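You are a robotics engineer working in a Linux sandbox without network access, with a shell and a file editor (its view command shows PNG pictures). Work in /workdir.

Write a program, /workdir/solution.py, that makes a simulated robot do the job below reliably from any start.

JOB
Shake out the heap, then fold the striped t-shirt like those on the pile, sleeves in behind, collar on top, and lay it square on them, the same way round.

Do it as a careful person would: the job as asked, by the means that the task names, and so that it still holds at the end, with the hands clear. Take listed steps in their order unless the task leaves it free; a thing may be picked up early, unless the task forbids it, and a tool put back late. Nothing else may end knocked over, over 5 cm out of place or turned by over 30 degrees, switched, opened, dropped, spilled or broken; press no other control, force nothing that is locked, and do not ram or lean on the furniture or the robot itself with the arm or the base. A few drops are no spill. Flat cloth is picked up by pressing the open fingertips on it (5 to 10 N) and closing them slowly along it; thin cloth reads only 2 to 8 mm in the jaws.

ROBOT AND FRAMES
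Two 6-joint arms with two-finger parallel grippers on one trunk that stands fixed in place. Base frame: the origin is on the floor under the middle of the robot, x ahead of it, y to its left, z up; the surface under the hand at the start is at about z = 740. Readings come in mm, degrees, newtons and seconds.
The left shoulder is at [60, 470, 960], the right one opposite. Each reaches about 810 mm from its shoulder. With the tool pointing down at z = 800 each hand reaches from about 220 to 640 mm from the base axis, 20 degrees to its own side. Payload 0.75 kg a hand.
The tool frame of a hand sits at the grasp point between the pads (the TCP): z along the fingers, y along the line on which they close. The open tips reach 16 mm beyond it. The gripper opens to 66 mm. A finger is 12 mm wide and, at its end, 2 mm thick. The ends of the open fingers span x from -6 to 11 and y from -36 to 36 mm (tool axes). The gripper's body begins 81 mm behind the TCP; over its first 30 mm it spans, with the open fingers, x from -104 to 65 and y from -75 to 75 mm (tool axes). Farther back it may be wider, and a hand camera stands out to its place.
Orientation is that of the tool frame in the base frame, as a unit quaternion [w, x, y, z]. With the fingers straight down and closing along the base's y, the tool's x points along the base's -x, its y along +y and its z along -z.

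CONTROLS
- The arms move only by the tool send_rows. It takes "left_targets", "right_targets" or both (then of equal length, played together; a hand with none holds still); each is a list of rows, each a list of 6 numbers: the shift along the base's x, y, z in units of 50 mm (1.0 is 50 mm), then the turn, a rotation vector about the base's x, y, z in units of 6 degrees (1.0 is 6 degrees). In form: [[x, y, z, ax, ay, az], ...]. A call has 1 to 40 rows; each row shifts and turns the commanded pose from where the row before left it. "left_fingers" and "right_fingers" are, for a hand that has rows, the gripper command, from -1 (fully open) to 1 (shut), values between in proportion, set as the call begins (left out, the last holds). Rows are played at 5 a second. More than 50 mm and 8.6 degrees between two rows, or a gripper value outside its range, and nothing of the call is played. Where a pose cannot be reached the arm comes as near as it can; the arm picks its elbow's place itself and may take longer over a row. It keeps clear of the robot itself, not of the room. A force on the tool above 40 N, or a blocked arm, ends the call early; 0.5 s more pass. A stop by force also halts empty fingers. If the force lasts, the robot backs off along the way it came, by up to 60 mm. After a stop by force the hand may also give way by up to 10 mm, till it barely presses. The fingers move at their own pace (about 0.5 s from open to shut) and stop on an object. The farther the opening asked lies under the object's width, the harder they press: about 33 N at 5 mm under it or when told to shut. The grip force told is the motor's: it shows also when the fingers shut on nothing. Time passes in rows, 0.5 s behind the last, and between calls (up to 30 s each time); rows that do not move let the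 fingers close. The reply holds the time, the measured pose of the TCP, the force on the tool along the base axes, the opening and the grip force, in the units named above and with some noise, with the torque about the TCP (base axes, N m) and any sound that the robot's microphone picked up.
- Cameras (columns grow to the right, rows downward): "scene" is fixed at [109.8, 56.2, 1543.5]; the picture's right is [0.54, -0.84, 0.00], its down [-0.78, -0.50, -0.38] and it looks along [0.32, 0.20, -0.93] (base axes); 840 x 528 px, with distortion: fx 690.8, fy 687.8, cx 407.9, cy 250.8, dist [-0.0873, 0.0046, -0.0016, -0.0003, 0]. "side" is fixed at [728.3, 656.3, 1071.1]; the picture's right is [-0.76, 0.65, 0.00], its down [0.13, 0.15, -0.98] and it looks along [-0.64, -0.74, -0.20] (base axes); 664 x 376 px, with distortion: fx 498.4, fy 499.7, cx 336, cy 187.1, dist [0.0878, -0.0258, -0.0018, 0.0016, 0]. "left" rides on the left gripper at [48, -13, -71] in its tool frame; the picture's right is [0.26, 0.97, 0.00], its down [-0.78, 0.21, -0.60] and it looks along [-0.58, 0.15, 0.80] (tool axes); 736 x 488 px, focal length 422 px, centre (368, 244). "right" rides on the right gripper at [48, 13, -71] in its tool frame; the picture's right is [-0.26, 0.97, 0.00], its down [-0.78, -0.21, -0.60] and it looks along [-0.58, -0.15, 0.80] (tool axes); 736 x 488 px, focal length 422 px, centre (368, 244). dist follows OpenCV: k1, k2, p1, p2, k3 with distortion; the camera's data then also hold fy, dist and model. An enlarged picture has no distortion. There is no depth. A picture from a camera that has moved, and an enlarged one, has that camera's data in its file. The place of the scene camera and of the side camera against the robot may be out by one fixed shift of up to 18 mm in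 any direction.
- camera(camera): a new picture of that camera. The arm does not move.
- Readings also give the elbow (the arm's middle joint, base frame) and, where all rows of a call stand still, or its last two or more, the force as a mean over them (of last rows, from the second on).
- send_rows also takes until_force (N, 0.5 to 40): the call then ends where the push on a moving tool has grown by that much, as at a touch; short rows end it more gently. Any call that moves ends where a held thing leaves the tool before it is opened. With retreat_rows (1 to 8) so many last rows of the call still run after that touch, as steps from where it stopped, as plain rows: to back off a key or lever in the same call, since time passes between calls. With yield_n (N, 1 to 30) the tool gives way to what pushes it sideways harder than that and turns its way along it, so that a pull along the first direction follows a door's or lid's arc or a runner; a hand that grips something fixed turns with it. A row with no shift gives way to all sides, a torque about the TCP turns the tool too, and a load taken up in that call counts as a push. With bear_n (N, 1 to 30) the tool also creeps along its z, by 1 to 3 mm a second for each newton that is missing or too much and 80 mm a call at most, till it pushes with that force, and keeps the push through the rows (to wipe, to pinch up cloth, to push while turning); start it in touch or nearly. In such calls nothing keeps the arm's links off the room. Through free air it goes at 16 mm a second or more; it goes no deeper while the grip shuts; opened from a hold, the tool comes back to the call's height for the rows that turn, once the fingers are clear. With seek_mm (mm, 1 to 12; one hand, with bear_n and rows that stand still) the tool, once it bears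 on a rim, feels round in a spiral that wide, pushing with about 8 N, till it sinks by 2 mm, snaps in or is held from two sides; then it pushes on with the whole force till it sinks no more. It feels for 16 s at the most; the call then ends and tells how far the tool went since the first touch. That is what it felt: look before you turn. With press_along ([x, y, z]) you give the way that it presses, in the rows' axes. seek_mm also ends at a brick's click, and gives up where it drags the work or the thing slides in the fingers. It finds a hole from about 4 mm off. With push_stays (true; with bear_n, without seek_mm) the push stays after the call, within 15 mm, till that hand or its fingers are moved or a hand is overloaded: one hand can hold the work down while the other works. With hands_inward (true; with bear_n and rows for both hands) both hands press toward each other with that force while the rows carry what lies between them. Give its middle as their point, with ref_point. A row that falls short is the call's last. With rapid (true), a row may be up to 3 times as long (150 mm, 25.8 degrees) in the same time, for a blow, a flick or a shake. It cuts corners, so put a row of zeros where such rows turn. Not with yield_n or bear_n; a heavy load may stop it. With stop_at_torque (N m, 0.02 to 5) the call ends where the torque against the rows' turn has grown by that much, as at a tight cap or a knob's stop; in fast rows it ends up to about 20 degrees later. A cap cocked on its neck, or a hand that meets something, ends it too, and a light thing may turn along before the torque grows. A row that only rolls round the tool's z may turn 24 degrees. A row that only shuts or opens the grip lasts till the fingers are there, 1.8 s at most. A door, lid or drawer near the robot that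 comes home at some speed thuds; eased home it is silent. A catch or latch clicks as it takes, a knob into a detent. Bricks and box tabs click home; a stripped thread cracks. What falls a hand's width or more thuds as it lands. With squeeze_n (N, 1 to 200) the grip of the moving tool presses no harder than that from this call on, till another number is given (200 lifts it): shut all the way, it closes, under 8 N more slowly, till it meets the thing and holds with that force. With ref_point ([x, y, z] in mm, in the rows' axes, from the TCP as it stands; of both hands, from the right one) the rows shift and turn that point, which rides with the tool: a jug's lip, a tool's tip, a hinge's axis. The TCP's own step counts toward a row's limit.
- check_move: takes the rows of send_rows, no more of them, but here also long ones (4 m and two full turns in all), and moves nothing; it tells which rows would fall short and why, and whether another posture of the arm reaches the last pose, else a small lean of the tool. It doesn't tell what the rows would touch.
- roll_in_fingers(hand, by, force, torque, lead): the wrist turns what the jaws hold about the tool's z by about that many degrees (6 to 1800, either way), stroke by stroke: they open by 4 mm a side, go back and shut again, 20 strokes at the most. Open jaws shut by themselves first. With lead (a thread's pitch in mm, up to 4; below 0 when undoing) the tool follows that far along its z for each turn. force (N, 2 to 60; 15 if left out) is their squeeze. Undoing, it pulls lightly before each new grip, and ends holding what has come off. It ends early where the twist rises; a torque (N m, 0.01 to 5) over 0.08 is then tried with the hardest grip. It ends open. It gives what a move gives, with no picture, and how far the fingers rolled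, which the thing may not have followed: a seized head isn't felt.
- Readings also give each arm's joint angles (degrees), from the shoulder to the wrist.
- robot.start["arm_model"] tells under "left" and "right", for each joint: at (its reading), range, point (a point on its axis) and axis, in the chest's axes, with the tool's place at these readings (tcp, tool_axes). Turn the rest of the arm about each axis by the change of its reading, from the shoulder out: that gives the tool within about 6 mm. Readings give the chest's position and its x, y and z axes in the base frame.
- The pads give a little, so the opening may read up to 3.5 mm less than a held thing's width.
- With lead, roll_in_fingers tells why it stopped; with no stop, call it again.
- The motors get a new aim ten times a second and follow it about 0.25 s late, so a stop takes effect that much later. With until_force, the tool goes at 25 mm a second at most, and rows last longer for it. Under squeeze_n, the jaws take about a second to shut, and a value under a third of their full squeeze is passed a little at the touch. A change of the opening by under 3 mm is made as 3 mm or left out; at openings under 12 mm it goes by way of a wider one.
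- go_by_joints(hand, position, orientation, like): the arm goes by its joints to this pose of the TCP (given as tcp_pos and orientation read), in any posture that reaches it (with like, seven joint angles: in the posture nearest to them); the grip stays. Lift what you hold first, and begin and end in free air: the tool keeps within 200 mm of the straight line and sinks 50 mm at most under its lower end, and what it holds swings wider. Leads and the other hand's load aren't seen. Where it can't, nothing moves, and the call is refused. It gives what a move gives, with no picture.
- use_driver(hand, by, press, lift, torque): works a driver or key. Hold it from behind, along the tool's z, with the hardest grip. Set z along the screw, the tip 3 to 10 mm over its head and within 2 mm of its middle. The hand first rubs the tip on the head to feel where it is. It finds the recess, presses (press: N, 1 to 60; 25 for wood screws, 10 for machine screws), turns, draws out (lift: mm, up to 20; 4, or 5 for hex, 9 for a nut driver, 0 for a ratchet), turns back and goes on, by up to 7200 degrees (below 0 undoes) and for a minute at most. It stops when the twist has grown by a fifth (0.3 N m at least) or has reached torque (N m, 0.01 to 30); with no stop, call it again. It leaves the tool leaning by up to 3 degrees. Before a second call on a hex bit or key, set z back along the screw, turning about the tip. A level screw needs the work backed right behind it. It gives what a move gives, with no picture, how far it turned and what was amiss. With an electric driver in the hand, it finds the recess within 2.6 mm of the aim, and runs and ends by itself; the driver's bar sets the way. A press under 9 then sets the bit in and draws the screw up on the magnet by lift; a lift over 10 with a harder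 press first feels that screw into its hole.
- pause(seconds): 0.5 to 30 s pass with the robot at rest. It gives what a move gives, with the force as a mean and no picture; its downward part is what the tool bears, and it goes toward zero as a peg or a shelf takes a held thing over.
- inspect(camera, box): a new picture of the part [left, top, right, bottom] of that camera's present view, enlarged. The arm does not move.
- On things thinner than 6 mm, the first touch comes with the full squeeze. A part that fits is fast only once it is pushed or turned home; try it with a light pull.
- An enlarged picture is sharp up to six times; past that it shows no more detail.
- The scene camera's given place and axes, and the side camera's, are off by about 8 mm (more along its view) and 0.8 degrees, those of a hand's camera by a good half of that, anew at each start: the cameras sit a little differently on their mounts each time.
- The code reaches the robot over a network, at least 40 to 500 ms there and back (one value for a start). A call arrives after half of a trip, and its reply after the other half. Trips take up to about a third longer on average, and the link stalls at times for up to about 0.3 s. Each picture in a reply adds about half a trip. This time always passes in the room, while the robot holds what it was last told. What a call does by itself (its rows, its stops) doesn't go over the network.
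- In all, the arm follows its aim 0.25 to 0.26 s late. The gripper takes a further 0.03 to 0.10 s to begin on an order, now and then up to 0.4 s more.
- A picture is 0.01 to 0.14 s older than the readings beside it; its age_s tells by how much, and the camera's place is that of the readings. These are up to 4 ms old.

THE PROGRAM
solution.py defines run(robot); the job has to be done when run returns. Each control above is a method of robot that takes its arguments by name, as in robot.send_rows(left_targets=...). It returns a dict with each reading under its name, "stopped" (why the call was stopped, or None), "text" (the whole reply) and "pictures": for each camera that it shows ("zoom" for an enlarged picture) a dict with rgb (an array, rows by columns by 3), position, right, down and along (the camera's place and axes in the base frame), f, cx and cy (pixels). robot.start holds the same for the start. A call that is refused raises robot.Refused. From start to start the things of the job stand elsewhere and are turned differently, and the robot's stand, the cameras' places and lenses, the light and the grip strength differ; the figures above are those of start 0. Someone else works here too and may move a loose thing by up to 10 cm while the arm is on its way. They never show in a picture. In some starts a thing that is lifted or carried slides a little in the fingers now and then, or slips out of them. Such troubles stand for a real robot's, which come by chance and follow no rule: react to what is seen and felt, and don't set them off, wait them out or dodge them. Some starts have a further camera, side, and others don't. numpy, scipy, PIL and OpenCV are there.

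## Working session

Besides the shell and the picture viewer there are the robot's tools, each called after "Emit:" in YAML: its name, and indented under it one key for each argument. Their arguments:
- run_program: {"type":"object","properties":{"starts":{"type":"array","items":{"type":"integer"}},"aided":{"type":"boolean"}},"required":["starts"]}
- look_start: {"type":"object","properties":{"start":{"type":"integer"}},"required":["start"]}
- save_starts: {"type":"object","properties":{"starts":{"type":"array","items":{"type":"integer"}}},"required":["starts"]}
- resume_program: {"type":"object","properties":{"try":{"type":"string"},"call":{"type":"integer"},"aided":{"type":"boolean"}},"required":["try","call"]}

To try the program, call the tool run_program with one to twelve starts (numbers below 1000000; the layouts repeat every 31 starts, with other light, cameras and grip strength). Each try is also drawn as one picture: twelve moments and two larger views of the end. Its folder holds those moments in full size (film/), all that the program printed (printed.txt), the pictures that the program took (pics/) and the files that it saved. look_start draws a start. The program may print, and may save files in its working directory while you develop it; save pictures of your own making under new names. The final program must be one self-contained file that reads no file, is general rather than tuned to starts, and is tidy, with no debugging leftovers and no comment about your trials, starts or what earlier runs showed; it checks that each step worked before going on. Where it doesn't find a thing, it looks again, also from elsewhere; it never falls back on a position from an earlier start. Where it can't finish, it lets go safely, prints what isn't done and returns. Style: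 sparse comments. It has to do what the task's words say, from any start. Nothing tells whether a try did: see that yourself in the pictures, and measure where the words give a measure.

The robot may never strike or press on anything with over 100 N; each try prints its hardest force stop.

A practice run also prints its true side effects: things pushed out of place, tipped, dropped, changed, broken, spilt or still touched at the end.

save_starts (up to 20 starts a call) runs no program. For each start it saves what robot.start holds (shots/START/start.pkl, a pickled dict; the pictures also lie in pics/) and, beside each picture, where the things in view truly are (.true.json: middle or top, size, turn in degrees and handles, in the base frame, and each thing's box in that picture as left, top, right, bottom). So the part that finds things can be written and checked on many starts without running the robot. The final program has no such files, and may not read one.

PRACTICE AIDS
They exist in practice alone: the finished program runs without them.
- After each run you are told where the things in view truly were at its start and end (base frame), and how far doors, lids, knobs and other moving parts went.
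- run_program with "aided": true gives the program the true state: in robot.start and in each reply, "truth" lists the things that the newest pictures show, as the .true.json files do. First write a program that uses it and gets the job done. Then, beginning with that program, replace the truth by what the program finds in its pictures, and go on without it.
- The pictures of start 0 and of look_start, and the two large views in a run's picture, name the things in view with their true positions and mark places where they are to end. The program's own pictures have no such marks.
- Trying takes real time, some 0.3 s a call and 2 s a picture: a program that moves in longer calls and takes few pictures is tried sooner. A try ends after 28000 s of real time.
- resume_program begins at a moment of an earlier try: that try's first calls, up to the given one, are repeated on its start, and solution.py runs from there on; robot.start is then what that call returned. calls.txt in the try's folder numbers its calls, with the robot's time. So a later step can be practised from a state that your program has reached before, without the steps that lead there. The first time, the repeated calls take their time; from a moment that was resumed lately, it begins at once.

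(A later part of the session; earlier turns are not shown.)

View /workdir/view/m.jpg

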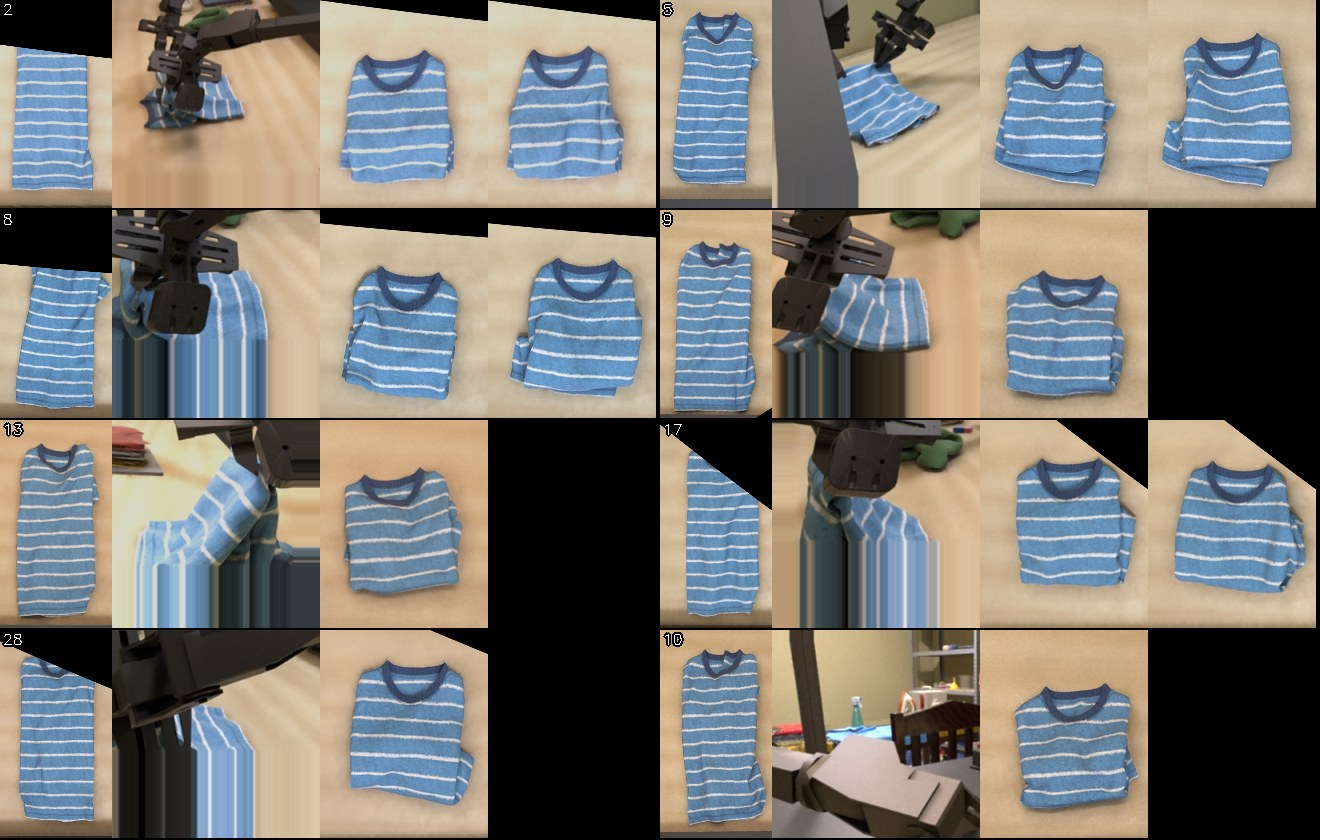

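```bash
cd /workdir; cat dev/core.py
```

```text
"""Shake out the striped t-shirt, fold it and lay it on the pile.

Lengths are mm and angles degrees, in the base frame. A pose is that of the fingertips.
"""
import time  #D
from contextlib import suppress

import cv2
import numpy as np
from scipy.optimize import least_squares, minimize
from scipy.spatial.transform import Rotation

TABLE = 740.0
HANDS = ("left", "right")
SIDE = {"left": 1.0, "right": -1.0}
UP = np.array([0.0, 0.0, 1.0])
TIP = 16.0
JAW = 66.0
PILE = (229.0, 189.0)
PILE_TOP = 811.0
GRIPPER_BODY = np.array([[x, y * k, z] for x, y in ((65, 15), (20, 75), (-20, 75), (-104, 10))
                         for k in (-1, 1) for z in (-97, -127)], float)
np.set_printoptions(suppress=True, precision=0, linewidth=200)  #D
LOG = open("log.txt", "w")  #D
def log(*a): print(*a, file=LOG, flush=True)  #D
def truth(reply, name): return next((t for t in reply.get("truth") or [] if name in t["name"]), None)  #D


class Trouble(Exception):
    """A step did not work."""


def unit(v):
    return np.asarray(v, float) / (np.linalg.norm(v) + 1e-12)


def heading(v):
    return float(np.degrees(np.arctan2(v[1], v[0])))


def way(angle):
    return np.array([np.cos(np.radians(angle)), np.sin(np.radians(angle)), 0.0])


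def wrap(angle, span=360.0):
    return (angle + span / 2) % span - span / 2


def turned(rotvec):
    return cv2.Rodrigues(np.asarray(rotvec, float))[0]


def turn_between(start, end):
    return Rotation.from_matrix(end @ start.T).as_rotvec()


class Frame:
    """A place and a heading on a level surface; call it with (ahead, left, up)."""

    def __init__(self, origin, angle, z=TABLE):
        self.origin = np.array([origin[0], origin[1], z], float)
        self.angle = float(angle)
        self.ahead, self.left = way(angle), way(angle + 90)

    def __call__(self, ahead=0.0, left=0.0, up=0.0):
        return self.origin + self.ahead * ahead + self.left * left + UP * up

    def local(self, points):
        return (np.asarray(points)[..., :2] - self.origin[:2]) @ np.array([self.ahead[:2], self.left[:2]]).T

    def __repr__(self): return f"({self.origin[0]:.0f},{self.origin[1]:.0f} @{self.angle:.1f})"  #D


def leaned(rot, lean, toward):
    return turned(way(toward - 90) * np.radians(lean)) @ rot


def tool(yaw=0.0, lean=0.0, toward=None):
    """The tool pointing down, turned by yaw, its tip leaning toward a heading (by default the yaw)."""
    return leaned(turned(UP * np.radians(yaw)) @ np.diag([-1.0, 1.0, -1.0]), lean, yaw if toward is None else toward)


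def shoulder(hand):
    return np.array([60.0, 470.0 * SIDE[hand], 960.0])


def margin(hand, tip, rot):
    """About how far a pose lies inside the arm's reach."""
    upper_arm, forearm, wrist_to_tip = 305.9, 300.0, 215.7
    wrist = tip - rot[:, 2] * wrist_to_tip - shoulder(hand)
    out, dist = np.hypot(wrist[0], wrist[1]), np.linalg.norm(wrist)
    if dist > 604:
        return 604 - dist
    cosine = (upper_arm ** 2 + dist ** 2 - forearm ** 2) / (2 * upper_arm * dist)
    tilt = np.arctan2(out, wrist[2]) - np.arccos(np.clip(cosine, -1, 1))
    elbow = upper_arm * (np.sin(tilt) * unit([wrist[0], wrist[1], 0]) + np.cos(tilt) * UP)
    bend = np.degrees(np.arccos(np.clip(unit(wrist - elbow) @ rot[:, 2], -1, 1)))
    return min(604 - dist, (81.3 - np.degrees(tilt)) * 2, (126 - bend) * 3, out - 70)


def within_reach(hand, tip, rot, need=12.0):
    """The orientation, tipped away from the shoulder as far as reaching the point needs."""
    away = unit(tip - shoulder(hand))
    axis = unit(np.cross(rot[:, 2], away))
    most = np.arccos(np.clip(rot[:, 2] @ away, -1, 1))
    tries = (turned(axis * angle) @ rot for angle in np.arange(0, most, 0.015))
    return next((r for r in tries if margin(hand, tip, r) >= need), turned(axis * most) @ rot)


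def base_gap(tip, rot):
    """How far the gripper's body stays from the robot's own base plate."""
    body = tip + GRIPPER_BODY @ rot.T
    return np.maximum(body[:, 0] - 184, body[:, 2] - 847).min()


def level_grip(hand, tip, yaw, lean=0.0, slack=30):
    """The (yaw, lean) nearest to the wanted ones that reaches the point with both fingertips level."""
    pressed, need = tip - UP * 7, np.interp(tip[0], [280, 450], [12, 22])

    def cost(option):
        rot = tool(*option)
        lack = max(0.0, need - margin(hand, tip, rot)) + max(0.0, -base_gap(pressed, rot))
        return abs(option[0] - yaw) * 1.2 + abs(option[1] - lean) + 30 * lack

    return min(((yaw + off, tilt) for off in range(-slack, slack + 1, 5) for tilt in range(-32, 33, 2)), key=cost)


class Arms:
    def __init__(self, robot):
        self.robot = robot
        self.last = robot.start
        self.aim = {h: self.pose(h) for h in HANDS}
        self.t0 = time.time()  #D

    def pose(self, hand):
        w, x, y, z = self.last[hand + "_orientation"]
        rot = Rotation.from_quat([x, y, z, w]).as_matrix()
        return np.array(self.last[hand + "_tcp_pos"], float) + rot[:, 2] * TIP, rot

    def width(self, hand):
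        return self.last[hand + "_gripper_width"]

    def _between(self, start, end, step, turn):
        """Reachable poses on the straight way between two sets of poses."""
        spin = {h: turn_between(start[h][1], end[h][1]) for h in end}
        count = max(max(np.linalg.norm(end[h][0] - start[h][0]) / step, np.degrees(np.linalg.norm(spin[h])) / turn)
                    for h in end)
        count = max(1, int(np.ceil(count - 1e-6)))
        for k in range(1, count + 1):
            yield {h: (start[h][0] + (end[h][0] - start[h][0]) * k / count, turned(spin[h] * k / count) @ start[h][1])
                   for h in end}

    def path(self, points, step=44.0, opening=None, rapid=False):
        """Go through the points, each a dict of hand: (tip, orientation); a point may carry its own step."""
        hands = [h for h in HANDS if any(h in p for p in points)]
        turn = 24.0 if rapid else 8.0
        rows = {h: [] for h in hands}
        wanted = {h: self.aim[h] for h in hands}
        for point in points:
            goal = {h: point.get(h, wanted[h]) for h in hands}
            pace = point.get("step", step)
            for poses in self._between(wanted, goal, pace, turn):
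                poses = {h: (tip, within_reach(h, tip, rot)) for h, (tip, rot) in poses.items()}
                for row in list(self._between(dict(self.aim), poses, pace, turn)):
                    for h, (tip, rot) in row.items():
                        shift = tip - rot[:, 2] * TIP - self.aim[h][0] + self.aim[h][1][:, 2] * TIP
                        rows[h].append([*shift / 50, *np.degrees(turn_between(self.aim[h][1], rot)) / 6])
                        self.aim[h] = (tip, rot)
            wanted = goal
        extra = {"rapid": True} if rapid else {}
        if opening is not None:
            extra.update({h + "_fingers": 1 - 2 * opening / JAW for h in hands})
        for first in range(0, len(rows[hands[0]]), 40):
            self._send({h: rows[h][first:first + 40] for h in hands}, **extra)

    def move(self, poses, **how):
        self.path([poses], **how)

    def _send(self, rows, **extra):
        self._call(rows, self.robot.send_rows, **{h + "_targets": r for h, r in rows.items()}, **extra)

    def _call(self, hands, control, **arguments):
        try:
            self.last = control(**arguments)
            fault = self.last["stopped"] or ("out of reach" in self.last["text"] and "out of reach")
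        except self.robot.Refused as refusal:
            fault = refusal
        if fault:
            self.say("!!")  #D
            self.aim.update({h: self.pose(h) for h in hands})
            raise Trouble(f"a move was cut short ({fault})")

    def settle(self, hand, tip, rot):
        """Go to a pose by the joints, which also clears what a stopped move left between aim and command."""
        x, y, z, w = Rotation.from_matrix(rot).as_quat()
        self._call([hand], self.robot.go_by_joints, hand=hand, position=list(tip - rot[:, 2] * TIP),
                   orientation=[w, x, y, z], like=self.last[hand + "_joint angles"])
        self.aim[hand] = (tip, rot)

    def fingers(self, hands, opening):
        self._send({h: [[0] * 6] for h in hands}, **{h + "_fingers": 1 - 2 * opening / JAW for h in hands})

    def wait(self, hands, rows):
        self._send({h: [[0] * 6] * rows for h in hands})

    def shifted(self, hands, by):
        return {h: (self.aim[h][0] + by, self.aim[h][1]) for h in hands}

    def say(self, tag=""):  #D
        r = self.last  #D
        log(f"{tag} t={r['t']} real={time.time()-self.t0:.0f}", *[f"{h[0]}:{self.pose(h)[0]} e{self.pose(h)[0]-self.aim[h][0]} F{np.array(r[h+'_ft_force'])} w{r[h+'_gripper_width']}" for h in HANDS])  #D
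        extra = [l[:170] for l in r['text'].split('\n') if not l.startswith(('t:', 'left_', 'right_', 'chest', 'left joints', 'right joints', 'stops so'))]  #D
        if extra: log('   ', extra)  #D
        s = truth(r, 'striped')  #D
        if s: log('    hem', *np.array(s['own_corners'][:2]), 'slv', *np.array(s['own_corners'][2:]), 'neck', np.array(s['neck']), s['lies_open'], s['top_z'])  #D
```

```bash
cd /workdir; cat dev/vision.py; cat dev/mk.sh; cat dev/var.py
```

```text
GRID = 2.0
SPOTS = np.dstack(np.meshgrid(np.arange(176, 780, GRID), np.arange(-620, 840, GRID), indexing="ij"))


def project(picture, points):
    """The pixels of points, and whether the picture shows them."""
    offset = points - picture["position"]
    depth = offset @ picture["along"]
    x, y = (offset @ picture[axis] / np.maximum(depth, 1.0) for axis in ("right", "down"))
    k1, k2, p1, p2, k3 = picture.get("dist", np.zeros(5))
    r2 = x * x + y * y
    radial = 1 + r2 * (k1 + r2 * (k2 + r2 * k3))
    u = (x * radial + 2 * p1 * x * y + p2 * (r2 + 2 * x * x)) * picture["f"] + picture["cx"]
    v = (y * radial + 2 * p2 * x * y + p1 * (r2 + 2 * y * y)) * picture.get("fy", picture["f"]) + picture["cy"]
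    rows, columns = picture["rgb"].shape[:2]
    return u, v, (depth > 1) & (r2 < 1.5) & (u > 1) & (u < columns - 2) & (v > 1) & (v < rows - 2)


def tints(rgb):
    """Log green-to-red, blue-to-red and brightness, relative to the table's wood."""
    level = np.log(cv2.GaussianBlur(rgb.astype(np.float32), (0, 0), 0.8) + 4)
    tint = np.dstack([level[..., 1] - level[..., 0], level[..., 2] - level[..., 0], level.mean(axis=2)])
    some = tint[::4, ::4].reshape(-1, 3)
    warm = some[(some[:, 0] > -0.5) & (some[:, 0] < 0) & (some[:, 1] < some[:, 0] - 0.07) & (some[:, 2] > 4.2)]
    if len(warm) < 200:
        raise Trouble("the table does not show in the picture")
    return tint - np.median(warm[warm[:, 2] >= np.median(warm[:, 2])], axis=0)


def morph(mask, operation, size):
    disc = cv2.getStructuringElement(cv2.MORPH_ELLIPSE, (int(size / GRID) | 1,) * 2)
    return cv2.morphologyEx(mask.astype(np.uint8), operation, disc) > 0


def blobs(mask, least):
    """The connected parts of a mask with at least this area, largest first."""
    _, labels, stats, _ = cv2.connectedComponentsWithStats(mask.astype(np.uint8))
    order = 1 + np.argsort(-stats[1:, cv2.CC_STAT_AREA])
    return [labels == k for k in order if stats[k, cv2.CC_STAT_AREA] * GRID ** 2 >= least]


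def extreme(points, direction, band=5.0):
    """The middle of the points that lie farthest along a direction."""
    reach = points @ unit(direction[:2])
    return on_table(points[reach > reach.max() - band].mean(axis=0))


def on_table(point):
    return np.array([point[0], point[1], TABLE], float)


class View:
    """A picture laid onto a level plane, with a mask for each kind of thing."""

    def __init__(self, picture, z, shift=(0.0, 0.0)):
        u, v, self.inside = project(picture, np.dstack([SPOTS - shift, np.full(SPOTS.shape[:2], z)]))
        tint = cv2.remap(tints(picture["rgb"]), u.astype(np.float32), v.astype(np.float32), cv2.INTER_LINEAR)
        green, blue, self.light = np.moveaxis(tint, 2, 0)
        cloth = self.inside & (green > 0.15) & ((blue > 0.55) & (self.light > -1.0) | (blue > 0.78) & (self.light > -2.2))
        self.shirt = morph(morph(morph(cloth, cv2.MORPH_OPEN, 4), cv2.MORPH_CLOSE, 20), cv2.MORPH_OPEN, 6)
        self.red = self.inside & (green < -0.33) & (self.light > -1.8)
        self.green = self.inside & (green > 0.25) & (blue < green * 0.9) & (self.light > -1.8)
        self.known = self.inside & (self.shirt | self.red | self.green | (self.light > -1.0))
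        self.tint = tint  #D

    def largest(self, mask, name, least=6000):
        found = blobs(mask, least)
        if not found:
            raise Trouble(f"the {name} is not in sight")
        return found[0]

    def shows(self, point):
        """Whether the surroundings of a point can be seen."""
        near = np.linalg.norm(SPOTS - point[:2], axis=2) < 6
        return near.any() and self.known[near].all()


def far_ends(points):
    """The two points that lie farthest apart, by the hand on whose side they are."""
    hull = cv2.convexHull(points.astype(np.float32))[:, 0]
    gaps = np.linalg.norm(hull[:, None] - hull, axis=2)
    right, left = sorted(hull[list(np.unravel_index(gaps.argmax(), gaps.shape))], key=lambda p: p[1])
    return {"left": on_table(left), "right": on_table(right)}


def edges(points, frame, stations):
    """The (left, right) edges of an outline at distances along a frame; NaN where it has none."""
    ahead, left = frame.local(points).T
    cuts = [left[abs(ahead - station) < 4] for station in stations]
    return np.array([(cut.max() + 1, cut.min() - 1) if len(cut) else (np.nan, np.nan) for cut in cuts])


def fit_top(view, mask, angle=None):
    """The frame of the pile's rectangular top, of which a part may be hidden; its angle may be known."""
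    rim = view.known & morph(mask, cv2.MORPH_GRADIENT, 14)
    points, sign = SPOTS[rim], np.where(mask[rim], 1.0, -1.0)
    half = np.array(PILE) / 2 - (3, 1)

    def misfit(pose):
        return -sign @ np.tanh((half - abs(Frame(pose, pose[2]).local(points))).min(axis=1) / 3)

    guesses = []
    for turn in range(-44, 45, 4) if angle is None else [angle]:
        axes = Frame((0, 0), turn)
        low, high = np.percentile(axes.local(points[sign > 0]), [1, 99], axis=0)
        guesses += [(*axes(ahead, left)[:2], turn) for ahead in (low[0] + half[0], high[0] - half[0])
                    for left in (low[1] + half[1], high[1] - half[1])]
    simplex = min(guesses, key=misfit) + np.vstack([np.zeros(3), np.diag([5.0, 5.0, 3.0 * (angle is None)])])
    pose = minimize(misfit, simplex[0], method="Nelder-Mead", options={"initial_simplex": simplex, "xatol": 0.2}).x
    return Frame(pose, pose[2], PILE_TOP)
#!/bin/sh
# mk.sh: debug build; mk.sh final: stripped build
cd /workdir
cat dev/core.py dev/vision.py dev/task.py dev/var.py > solution.py
[ "$1" = final ] && sed -i '/  #D$/d' solution.py
python3 -m py_compile solution.py && rm -rf __pycache__
def vary(robot):  #D
    g = np.random.default_rng(int(robot.start['pictures']['scene']['rgb'][::7, ::7].sum()))  #D
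    V.update({k: g.choice(c).item() for k, c in dict(v0=[76, 85], v1=[68, 78], s=[222, 232], opening=[44, 58], touch=[100, 120]).items()}); log('variant', V)  #D
```

```bash
cd /workdir; wc dev/task.py; head -c 29000 dev/task.py
```

```text
  393  2233 19685 dev/task.py


PARK = {h: (np.array([330.0, 560.0 * SIDE[h], 1080.0]), tool()) for h in HANDS}
BOARD_SIDE = 113.5
SHIRT_LENGTH = 423.0
HOLDS = 1.3
V = dict(v0=86, v1=84, w=54, opening=54, s=228, touch=112, end=-96)  #D


def pair(frame, ahead, apart, up, yaw, lean, toward):
    """Mirrored poses of both hands about a frame's middle line; yaw and toward count inward."""
    return {h: (frame(ahead, apart * SIDE[h], up), tool(frame.angle - yaw * SIDE[h], lean, frame.angle - toward * SIDE[h]))
            for h in HANDS}


def reaches(hand, point, grip):
    return margin(hand, point, tool(*grip)) >= 10 and base_gap(point - UP * 7, tool(*grip)) > -3


def free_band(view):
    """The right and left limits of the free table between the shorts and the pile."""
    shorts = [SPOTS[part][:, 1].max() for part in blobs(view.green, 600)]
    pile = [SPOTS[part][:, 1].min() for part in blobs(view.red & (SPOTS[..., 1] > 0), 600)]
    return max([y for y in shorts if y < 0], default=-400.0), min(pile, default=400.0)


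class Job:
    def __init__(self, robot):
        self.robot, self.arms = robot, Arms(robot)
        self.shift = np.zeros(2)
        self.shirt = self.pile = self.pile_home = None
        self.stacked = False

    def attempt(self, step, *arguments, tries=3):
        for remaining in reversed(range(tries)):
            try:
                return step(*arguments)
            except Trouble as trouble:
                print(f"{step.__name__}: {trouble}")
                log('TROUBLE', step.__name__, trouble)  #D
                self.let_go()
                if not remaining:
                    raise

    def let_go(self):
        """Lay down whatever is held and park the hands."""
        arms = self.arms
        holding = [h for h in HANDS if HOLDS / 2 < arms.width(h) < 15 and arms.aim[h][0][2] > TABLE + 120]
        if holding:
            with suppress(Trouble):
                middle = np.mean([arms.aim[h][0] for h in holding], axis=0)
                arms.path([arms.shifted(holding, np.array(spot) - middle)
                           for spot in ((520, 0, max(middle[2], 1080)), (290, 0, TABLE + 35))])
        with suppress(Trouble):
            arms.fingers(HANDS, 45)
        for h in HANDS:
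            with suppress(Trouble):
                arms.move(arms.shifted([h], UP * max(0.0, 980 - arms.aim[h][0][2])))
        for h in HANDS:
            with suppress(Trouble):
                arms.move({h: PARK[h]})
            with suppress(Trouble):
                arms.settle(h, *PARK[h])

    def picture(self, camera):
        reply = self.robot.camera(camera=camera)
        self.arms.last = dict(self.arms.last, truth=reply.get("truth"))  #D
        return reply["pictures"][camera]

    def look(self, z=TABLE + 6):
        self.arms.move(PARK)
        return View(self.picture("scene"), z, self.shift)

    def look_closely(self, spots):
        """Find outermost points of the cloth with the hands' cameras; spots maps hand to (point, outward, yaw)."""
        poses = {}
        for h, (point, _, yaw) in spots.items():
            rot = within_reach(h, point + UP * 50, tool(yaw), need=35)
            poses[h] = (np.maximum(point - rot @ (-22, 0, 50), (222, -np.inf, 0)), rot)
        self.arms.path([{h: (tip + UP * 100, rot) for h, (tip, rot) in poses.items()}, poses], opening=JAW)
        found = {}
        for h, (point, outward, _) in spots.items():
            view = View(self.picture(h), TABLE + 4)
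            near = view.shirt & (np.linalg.norm(SPOTS - point[:2], axis=2) < 75)
            found[h] = extreme(SPOTS[view.largest(near, "shirt", 300)], outward)
            log('  peek', h, point, found[h] - point, view.shows(found[h] + unit(outward) * 12))  #D
        errors = np.array([found[h] - spots[h][0] for h in spots])
        if np.linalg.norm(errors, axis=1).max() > 55 or np.linalg.norm(errors[0] - errors[-1]) > 35:
            raise Trouble("the shirt is not where it was seen")
        return found

    def pinch(self, grips, middle, opening=40.0, hover=130.0):
        """Pinch up the cloth; grips maps hand to (point, (yaw, lean)). A miss is tried again nearer to its middle."""
        def at(up):
            return {h: (grips[h][0] + unit(middle - grips[h][0]) * 11 * misses + UP * up, tool(*grips[h][1])) for h in empty}

        empty = list(grips)
        log('  grips', grips)  #D
        for misses in range(3):
            self.arms.path([at(hover), at(11), dict(at(-7 - misses), step=10)], opening=min(JAW, opening + 8 * misses))
            self.arms.say('press')  #D
            self.arms.fingers(empty, 0)
            self.arms.say('shut')  #D
            empty, hover = [h for h in empty if self.arms.width(h) < HOLDS], 30
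            if not empty:
                return
            self.arms.move(self.arms.shifted(empty, UP * 30))
        raise Trouble("the fingers did not catch the cloth")

    def check_hold(self):
        if min(self.arms.width(h) for h in HANDS) < HOLDS / 2:
            raise Trouble("the cloth slipped from the fingers")

    def release(self, hands, opening):
        self.arms.fingers(hands, opening)
        self.arms.move(self.arms.shifted(hands, UP * 110))

    def shake(self, top, depth, times):
        top = {h: (tip, within_reach(h, tip, rot)) for h, (tip, rot) in top.items()}
        low = {h: (tip - UP * depth, rot) for h, (tip, rot) in top.items()}
        self.arms.path([low, low, top, top] * times, step=148, rapid=True)
        self.check_hold()

    def find_pile(self):
        """Find the pile's top with the scene camera or, where that sees too little of it, with the left hand's."""
        z = PILE_TOP + (18 if self.stacked else -5)

        def fit(view, share):
            tops = blobs(view.shirt if self.stacked else view.red, share * PILE[0] * PILE[1])
            top = fit_top(view, tops[0], self.pile.angle if self.stacked else None) if tops else None
            t = truth(self.arms.last, 'red t'); log('  pile', share, top, t and (t['centre'], t['yaw'] + 90))  #D
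            return top

        def from_hand(tip, share):
            self.arms.move({"left": (tip, tool(-90))}, opening=JAW)
            return fit(View(self.picture("left"), z), share)

        top = fit(self.look(z), 0.35)
        for y in (600.0, 700.0, 480.0, 360.0):
            top = top or from_hand(np.array([350.0, y, 1080.0]), 0.4)
        if not top:
            raise Trouble("the pile is not in sight")
        self.pile, self.pile_home = top, self.pile_home or top

    def push_board(self, travel, turn, drift):
        """One push of two fingertips on the board's side, which moves it left, round and ahead by so much."""
        start, side = self.pile, -np.sign(travel)

        def board(part):
            middle = Frame(start.origin, start.angle + turn * part / 2)
            return Frame(middle(drift * part, travel * part), start.angle + turn * part, PILE_TOP)

        def at(part, gap=0.0, up=0.0):
            frame = board(part)
            tip = on_table(frame(offset, side * (BOARD_SIDE + gap))) + UP * (up - 3)
            return {"left": (tip, tool(frame.angle - 90 * side, 8 if self.stacked else 0))}

        offset = np.clip((115.0 ** 2 * np.radians(turn) + side * BOARD_SIDE * drift) / travel, -80, 80)
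        offset += max(0.0, 270 - min(at(part, gap)["left"][0][0] for part in (0, 1) for gap in (0, 40)))
        log('  push', start, 'travel %.0f turn %.0f drift %.0f offset %.0f' % (travel, turn, drift, offset), '->', board(1))  #D
        self.arms.move({"left": (at(0, 40, 200)["left"][0], tool())}, opening=JAW)
        self.arms.path([at(0, 40, 140), at(0, 40, 20), dict(at(0, 40), step=10)])
        try:
            self.arms.path([at(part) for part in np.linspace(0, 1, 5)] + [at(1, -9)], step=15)
        except Trouble:
            self.pile = board(np.clip((self.arms.pose("left")[0] - at(0)["left"][0]) @ start.left / travel, 0, 1))
            raise
        self.arms.say('pushed')  #D
        self.pile = board(1)
        self.arms.path([at(1, 25, 10), at(1, 40, 150)])

    def move_pile(self, goal, slack):
        """Slide the pile on its board to within slack (mm, degrees) of a frame."""
        for _ in range(6):
            pile = self.pile
            turn = wrap(goal.angle - pile.angle)
            drift, travel = Frame(pile.origin, pile.angle + turn / 2).local(goal.origin)
            if abs(travel) < slack[0] and abs(drift) < slack[0] + 8 and abs(turn) < slack[1]:
                return
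            needed, detour = 3.3 * abs(turn), 3 * abs(drift) - abs(travel)
            if detour > 3 * slack[0]:
                turn, travel = turn / 2, max(travel, 0) + detour / 2
            elif abs(turn) > 8 and abs(travel) > needed + 40:
                if abs(pile.angle) > abs(goal.angle):
                    drift, travel = 0.0, np.sign(travel) * needed
                else:
                    via = Frame(goal.origin, goal.angle - turn / 2)(0, -np.sign(travel) * needed)
                    turn, (drift, travel) = 0.0, pile.local(via)
            elif abs(travel) < needed * 0.6 and abs(turn) >= slack[1]:
                turn, travel = turn / 2, needed / 2
            turn = np.clip(turn, -abs(travel) / 2.9, abs(travel) / 2.9)
            self.push_board(travel, turn, np.clip(drift, -0.33 * abs(travel), 0.33 * abs(travel)))
            if not self.stacked:
                self.find_pile()
        raise Trouble("the pile's board does not go where it is pushed")

    def make_room(self):
        if free_band(self.look(PILE_TOP - 5))[1] < 245:
            self.find_pile()
            self.move_pile(Frame((self.pile.origin[0], max(385, self.pile.origin[1])), 0), (45, 25))

    def sleeve_ends(self):
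        view = self.look(TABLE + 10)
        points = SPOTS[view.largest(view.shirt, "heap")]
        if len(points) * GRID ** 2 < 75000:
            ends = far_ends(points)
        else:
            ends = {h: extreme(points, np.array([0.4, SIDE[h]])) for h in HANDS}
        self.arms.say('heap'); log('  ends', ends, free_band(view), len(points) * 4)  #D
        return ends, on_table(points.mean(axis=0)), free_band(view)

    def hem_corners(self):
        view = self.look()
        points = SPOTS[view.largest(view.shirt, "shirt")]
        corners = {h: extreme(points, np.array([-1.0, SIDE[h]])) for h in HANDS}
        self.arms.say('first'); log('  corners', corners, len(points) * GRID ** 2, free_band(view))  #D
        if not 265 < np.linalg.norm(corners["left"] - corners["right"]) < 345:
            raise Trouble("the hem does not lie open")
        return corners, free_band(view)

    def shake_out(self):
        """Lift the heap by its sleeves, shake it and lay it down with the hem near."""
        ends, middle, (right, left) = self.sleeve_ends()

        def grip(hand):
            inward = unit(middle - ends[hand])
            point = ends[hand] + inward * 26
            return point, level_grip(hand, point, heading(inward), 20, 60)

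        if not reaches("right", *grip("right")):
            inward = unit(middle - ends["right"])
            point = ends["right"] + inward * 30
            self.pinch({"left": (point, level_grip("left", point, heading(inward) - 180, 0, 40))}, middle)
            pull = unit(on_table((430, -20)) - point) * 85
            self.arms.path([self.arms.shifted(["left"], UP * 30), self.arms.shifted(["left"], UP * 22 + pull)], step=25)
            self.release(["left"], 50)
            ends, middle, (right, left) = self.sleeve_ends()
        seen = self.look_closely({h: (ends[h], ends[h] - middle, grip(h)[1][0]) for h in HANDS})
        ends, middle = seen, middle + np.mean([seen[h] - ends[h] for h in HANDS], axis=0)
        self.pinch({h: grip(h) for h in HANDS}, middle, hover=55)
        lane = Frame((0, np.clip(0, right + 200, left - 290)), 0, 0)

        def hang(x, z, lean=25):
            return pair(lane, x, 205, z, 90, lean, 60)

        self.arms.path([self.arms.shifted(HANDS, UP * 100), hang(430, 1190)])
        self.shake(hang(430, 1190), 140, 2)
        self.arms.path([hang(272, 1070), hang(272, 1010), hang(535, 772, 10)])
        self.arms.say('laid')  #D
        self.check_hold()
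        self.release(HANDS, 50)
        self.hem_corners()

    def spread(self):
        """Lift the shirt by its hem, so that the collar falls free, and lay it out flat with the collar away."""
        guessed, (right, _) = self.hem_corners()
        corners = self.look_closely({h: (guessed[h], np.array([-1.0, SIDE[h], 0.0]), 0.0) for h in HANDS})
        self.shift += np.mean([corners[h] - guessed[h] for h in HANDS], axis=0)[:2]
        log('  shift', self.shift)  #D
        hem = Frame((corners["left"] + corners["right"]) / 2, heading(corners["left"] - corners["right"]) - 90)
        spots = {h: corners[h] + hem.ahead * max(12, 240 - corners[h][0]) - hem.left * SIDE[h] * 21 for h in HANDS}
        self.pinch({h: (spots[h], level_grip(h, spots[h], hem.angle)) for h in HANDS}, hem(130), hover=55)
        lane = Frame((0, np.clip(right + 165, -5, 15)), 0, 0)

        def hang(x, z, lean=30):
            return pair(lane, x, 132, z, 15, lean, 30)

        self.arms.path([self.arms.shifted(HANDS, np.array([30.0, 0.0, 70.0])), hang(330, 900, 15), hang(450, 1260)])
        self.shake(hang(450, 1260), 100, 1)
        self.arms.move(hang(645, 1230))
        self.arms.wait(HANDS, 2)
        self.arms.path([hang(645, 1160), hang(280, 800, 10), hang(234, 762, 0)])
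        self.arms.say('laid')  #D
        self.check_hold()
        self.release(HANDS, 35)
        self.shirt, length, points = self.outline()
        self.arms.say('second')  #D
        widths = edges(points, self.shirt, [-350, -300, -250, -200]) @ (1, -1)
        if length < SHIRT_LENGTH - 25 or np.sum(widths > 295) < 2:
            raise Trouble("the shirt does not lie flat")

    def outline(self, length=SHIRT_LENGTH):
        """The shirt's frame, at the collar's end of its middle line, its length and its outline."""
        view = self.look()
        points = SPOTS[view.largest(view.shirt, "shirt")]
        hem, end = np.percentile(points[:, 0], [1.5, 99.9]) + (-6, 2)
        stations = np.arange(hem + 30, end - 25, 8)
        sides = edges(points, Frame((0, 0), 0), stations)
        seen = [view.shows(np.array([x, left + 12])) and view.shows(np.array([x, right - 12]))
                for x, (left, right) in zip(stations, sides)]
        if sum(seen) < 12:
            raise Trouble("the shirt's sides are not in sight")
        line = np.polyfit(stations[seen], sides[seen].mean(axis=1), 1)
        last = stations[seen].max()
        if not all(view.shows(np.array([end + 12, np.polyval(line, last) + y])) for y in (-60, 60)):
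            end = max(end, hem + length)
        frame = Frame((end, np.polyval(line, (last + end) / 2)), np.degrees(np.arctan(line[0])))
        log('  outline', frame, 'hem', hem, 'last', last, *edges(points, frame, [-390, -300, -205, -120, -50]).T)  #D
        return frame, end - hem, points

    def fold_side(self, hand):
        """Lift one side along the line of its fold and lower it so that the edge and sleeve slide in beneath."""
        shirt, side, other = self.shirt, SIDE[hand], HANDS[hand == "left"]
        spots = {hand: shirt(min(-41, 602 - shirt.origin[0]), V['v1'] * side),
                 other: shirt(max(-381, 258 - shirt.origin[0]), V['v0'] * side)}
        grips = {h: level_grip(h, spots[h], shirt.angle) for h in HANDS}
        self.pinch({h: (spots[h], grips[h]) for h in HANDS}, shirt(-210, 80 * side), opening=34)
        lifted = {h: tool(*grips[h]) for h in HANDS}
        lowered = {h: leaned(tool(grips[h][0], min(grips[h][1], 0)), 22, shirt.angle - 90 * side) for h in HANDS}
        course = ((60, 70, lifted), (145, 140, lifted), (125, 105, lowered), (55, 42, lowered), (8, 18, lowered))
        self.arms.path([{h: (np.minimum(spots[h] - shirt.left * side * inward + UP * up, (610 - up / 5, np.inf, np.inf)), rots[h]) for h in HANDS}
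                        for inward, up, rots in course], step=30)
        self.arms.say('under')  #D
        self.check_hold()
        self.release(HANDS, 22)
        view = self.look()
        wide = shirt.local(SPOTS[view.largest(view.shirt, "shirt")])[:, 1] * side
        self.arms.say('half'); log('  wide', wide.max())  #D
        if wide.max() > 120:
            raise Trouble(f"the {hand} side is not folded in")

    def fetch_pile(self):
        """Bring the pile beside the folded strip, where both hands reach it."""
        points = self.outline()[2]
        self.arms.say('strip')  #D
        self.find_pile()
        beside = points[points[:, 0] < 490, 1].max() + 126
        self.move_pile(Frame((min(self.pile.origin[0], 350), beside), 0), (17, 11))

    def stack(self):
        """Lift the strip by its middle and lay it on the pile, hem half first."""
        shirt, length, points = self.outline()
        middle = Frame(shirt(-V['s'], edges(points, shirt, [-248, -228, -208]).mean()), shirt.angle)
        apart = V['w']
        self.pinch({"left": (middle(0, apart), (middle.angle + 90, -5)),
                    "right": (middle(0, -apart), (middle.angle - 90, -28))}, middle(), opening=V['opening'])

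        def hang(frame, ahead, up, lean=30):
            return pair(frame, ahead, apart + 2, up, -80, lean, 80)

        self.arms.path([hang(middle, 40, 90, 14), hang(middle, 50, 325)], step=35)
        self.arms.say('up')  #D
        self.check_hold()
        self.arms.move(hang(self.pile, V['touch'], 255), step=35)
        try: self.arms.say('over'); self.picture('side')  #D
        except self.robot.Refused: pass  #D
        self.arms.path([hang(self.pile, *spot) for spot in ((V['touch'], 200), (0, 85), (V['end'], 22))], step=35)
        self.arms.say('placed')  #D
        self.check_hold()
        self.release(HANDS, 26)
        self.stacked = True

    def check_bundle(self):
        view = self.look(PILE_TOP + 15)
        points = SPOTS[view.largest(view.shirt, "folded shirt")]
        local = self.pile.local(points)
        low, high = local.min(axis=0) - 1, local.max(axis=0) + 1
        self.arms.say('bundle')  #D
        try: self.picture('side')  #D
        except self.robot.Refused: pass  #D
        log('BUNDLE', self.pile, 'x', low[0].round(), high[0].round(), 'y', low[1].round(), high[1].round(), 'fill %.2f' % (len(points) * 4 / np.prod(high - low)), *edges(points, self.pile, [-90, -45, 0, 45, 80]).T)  #D
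        return max(abs(high - np.divide(PILE, 2)).max(), abs(low + np.divide(PILE, 2)).max(), abs(high - low - PILE).max()) < 25

    def put_pile_back(self):
        if self.pile_home:
            self.move_pile(self.pile_home, (15, 10))
            self.find_pile()
            self.move_pile(self.pile_home, (35, 20))
            self.arms.move(PARK)
        self.arms.say('end')  #D


def run(robot):
    job = Job(robot)
    vary(robot)  #D
    try:
        job.attempt(job.make_room)
        job.attempt(job.shake_out)
        job.attempt(job.spread)
        for hand in HANDS:
            job.attempt(job.fold_side, hand)
        job.attempt(job.fetch_pile, tries=4)
        job.attempt(job.stack)
        if not job.attempt(job.check_bundle):
            print("Not done: the shirt is on the pile, but not square with its edges.")
    except Trouble as trouble:
        print(f"Not done: the shirt is not folded on the pile, as {trouble}.")
    except Exception:  #D
        import traceback; log(traceback.format_exc()); print('EXC', traceback.format_exc().split('\n')[-2])  #D
    try:
        job.attempt(job.put_pile_back, tries=4)
    except Trouble as trouble:
        print(f"Not done: the pile is not back in its place, as {trouble}.")
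```

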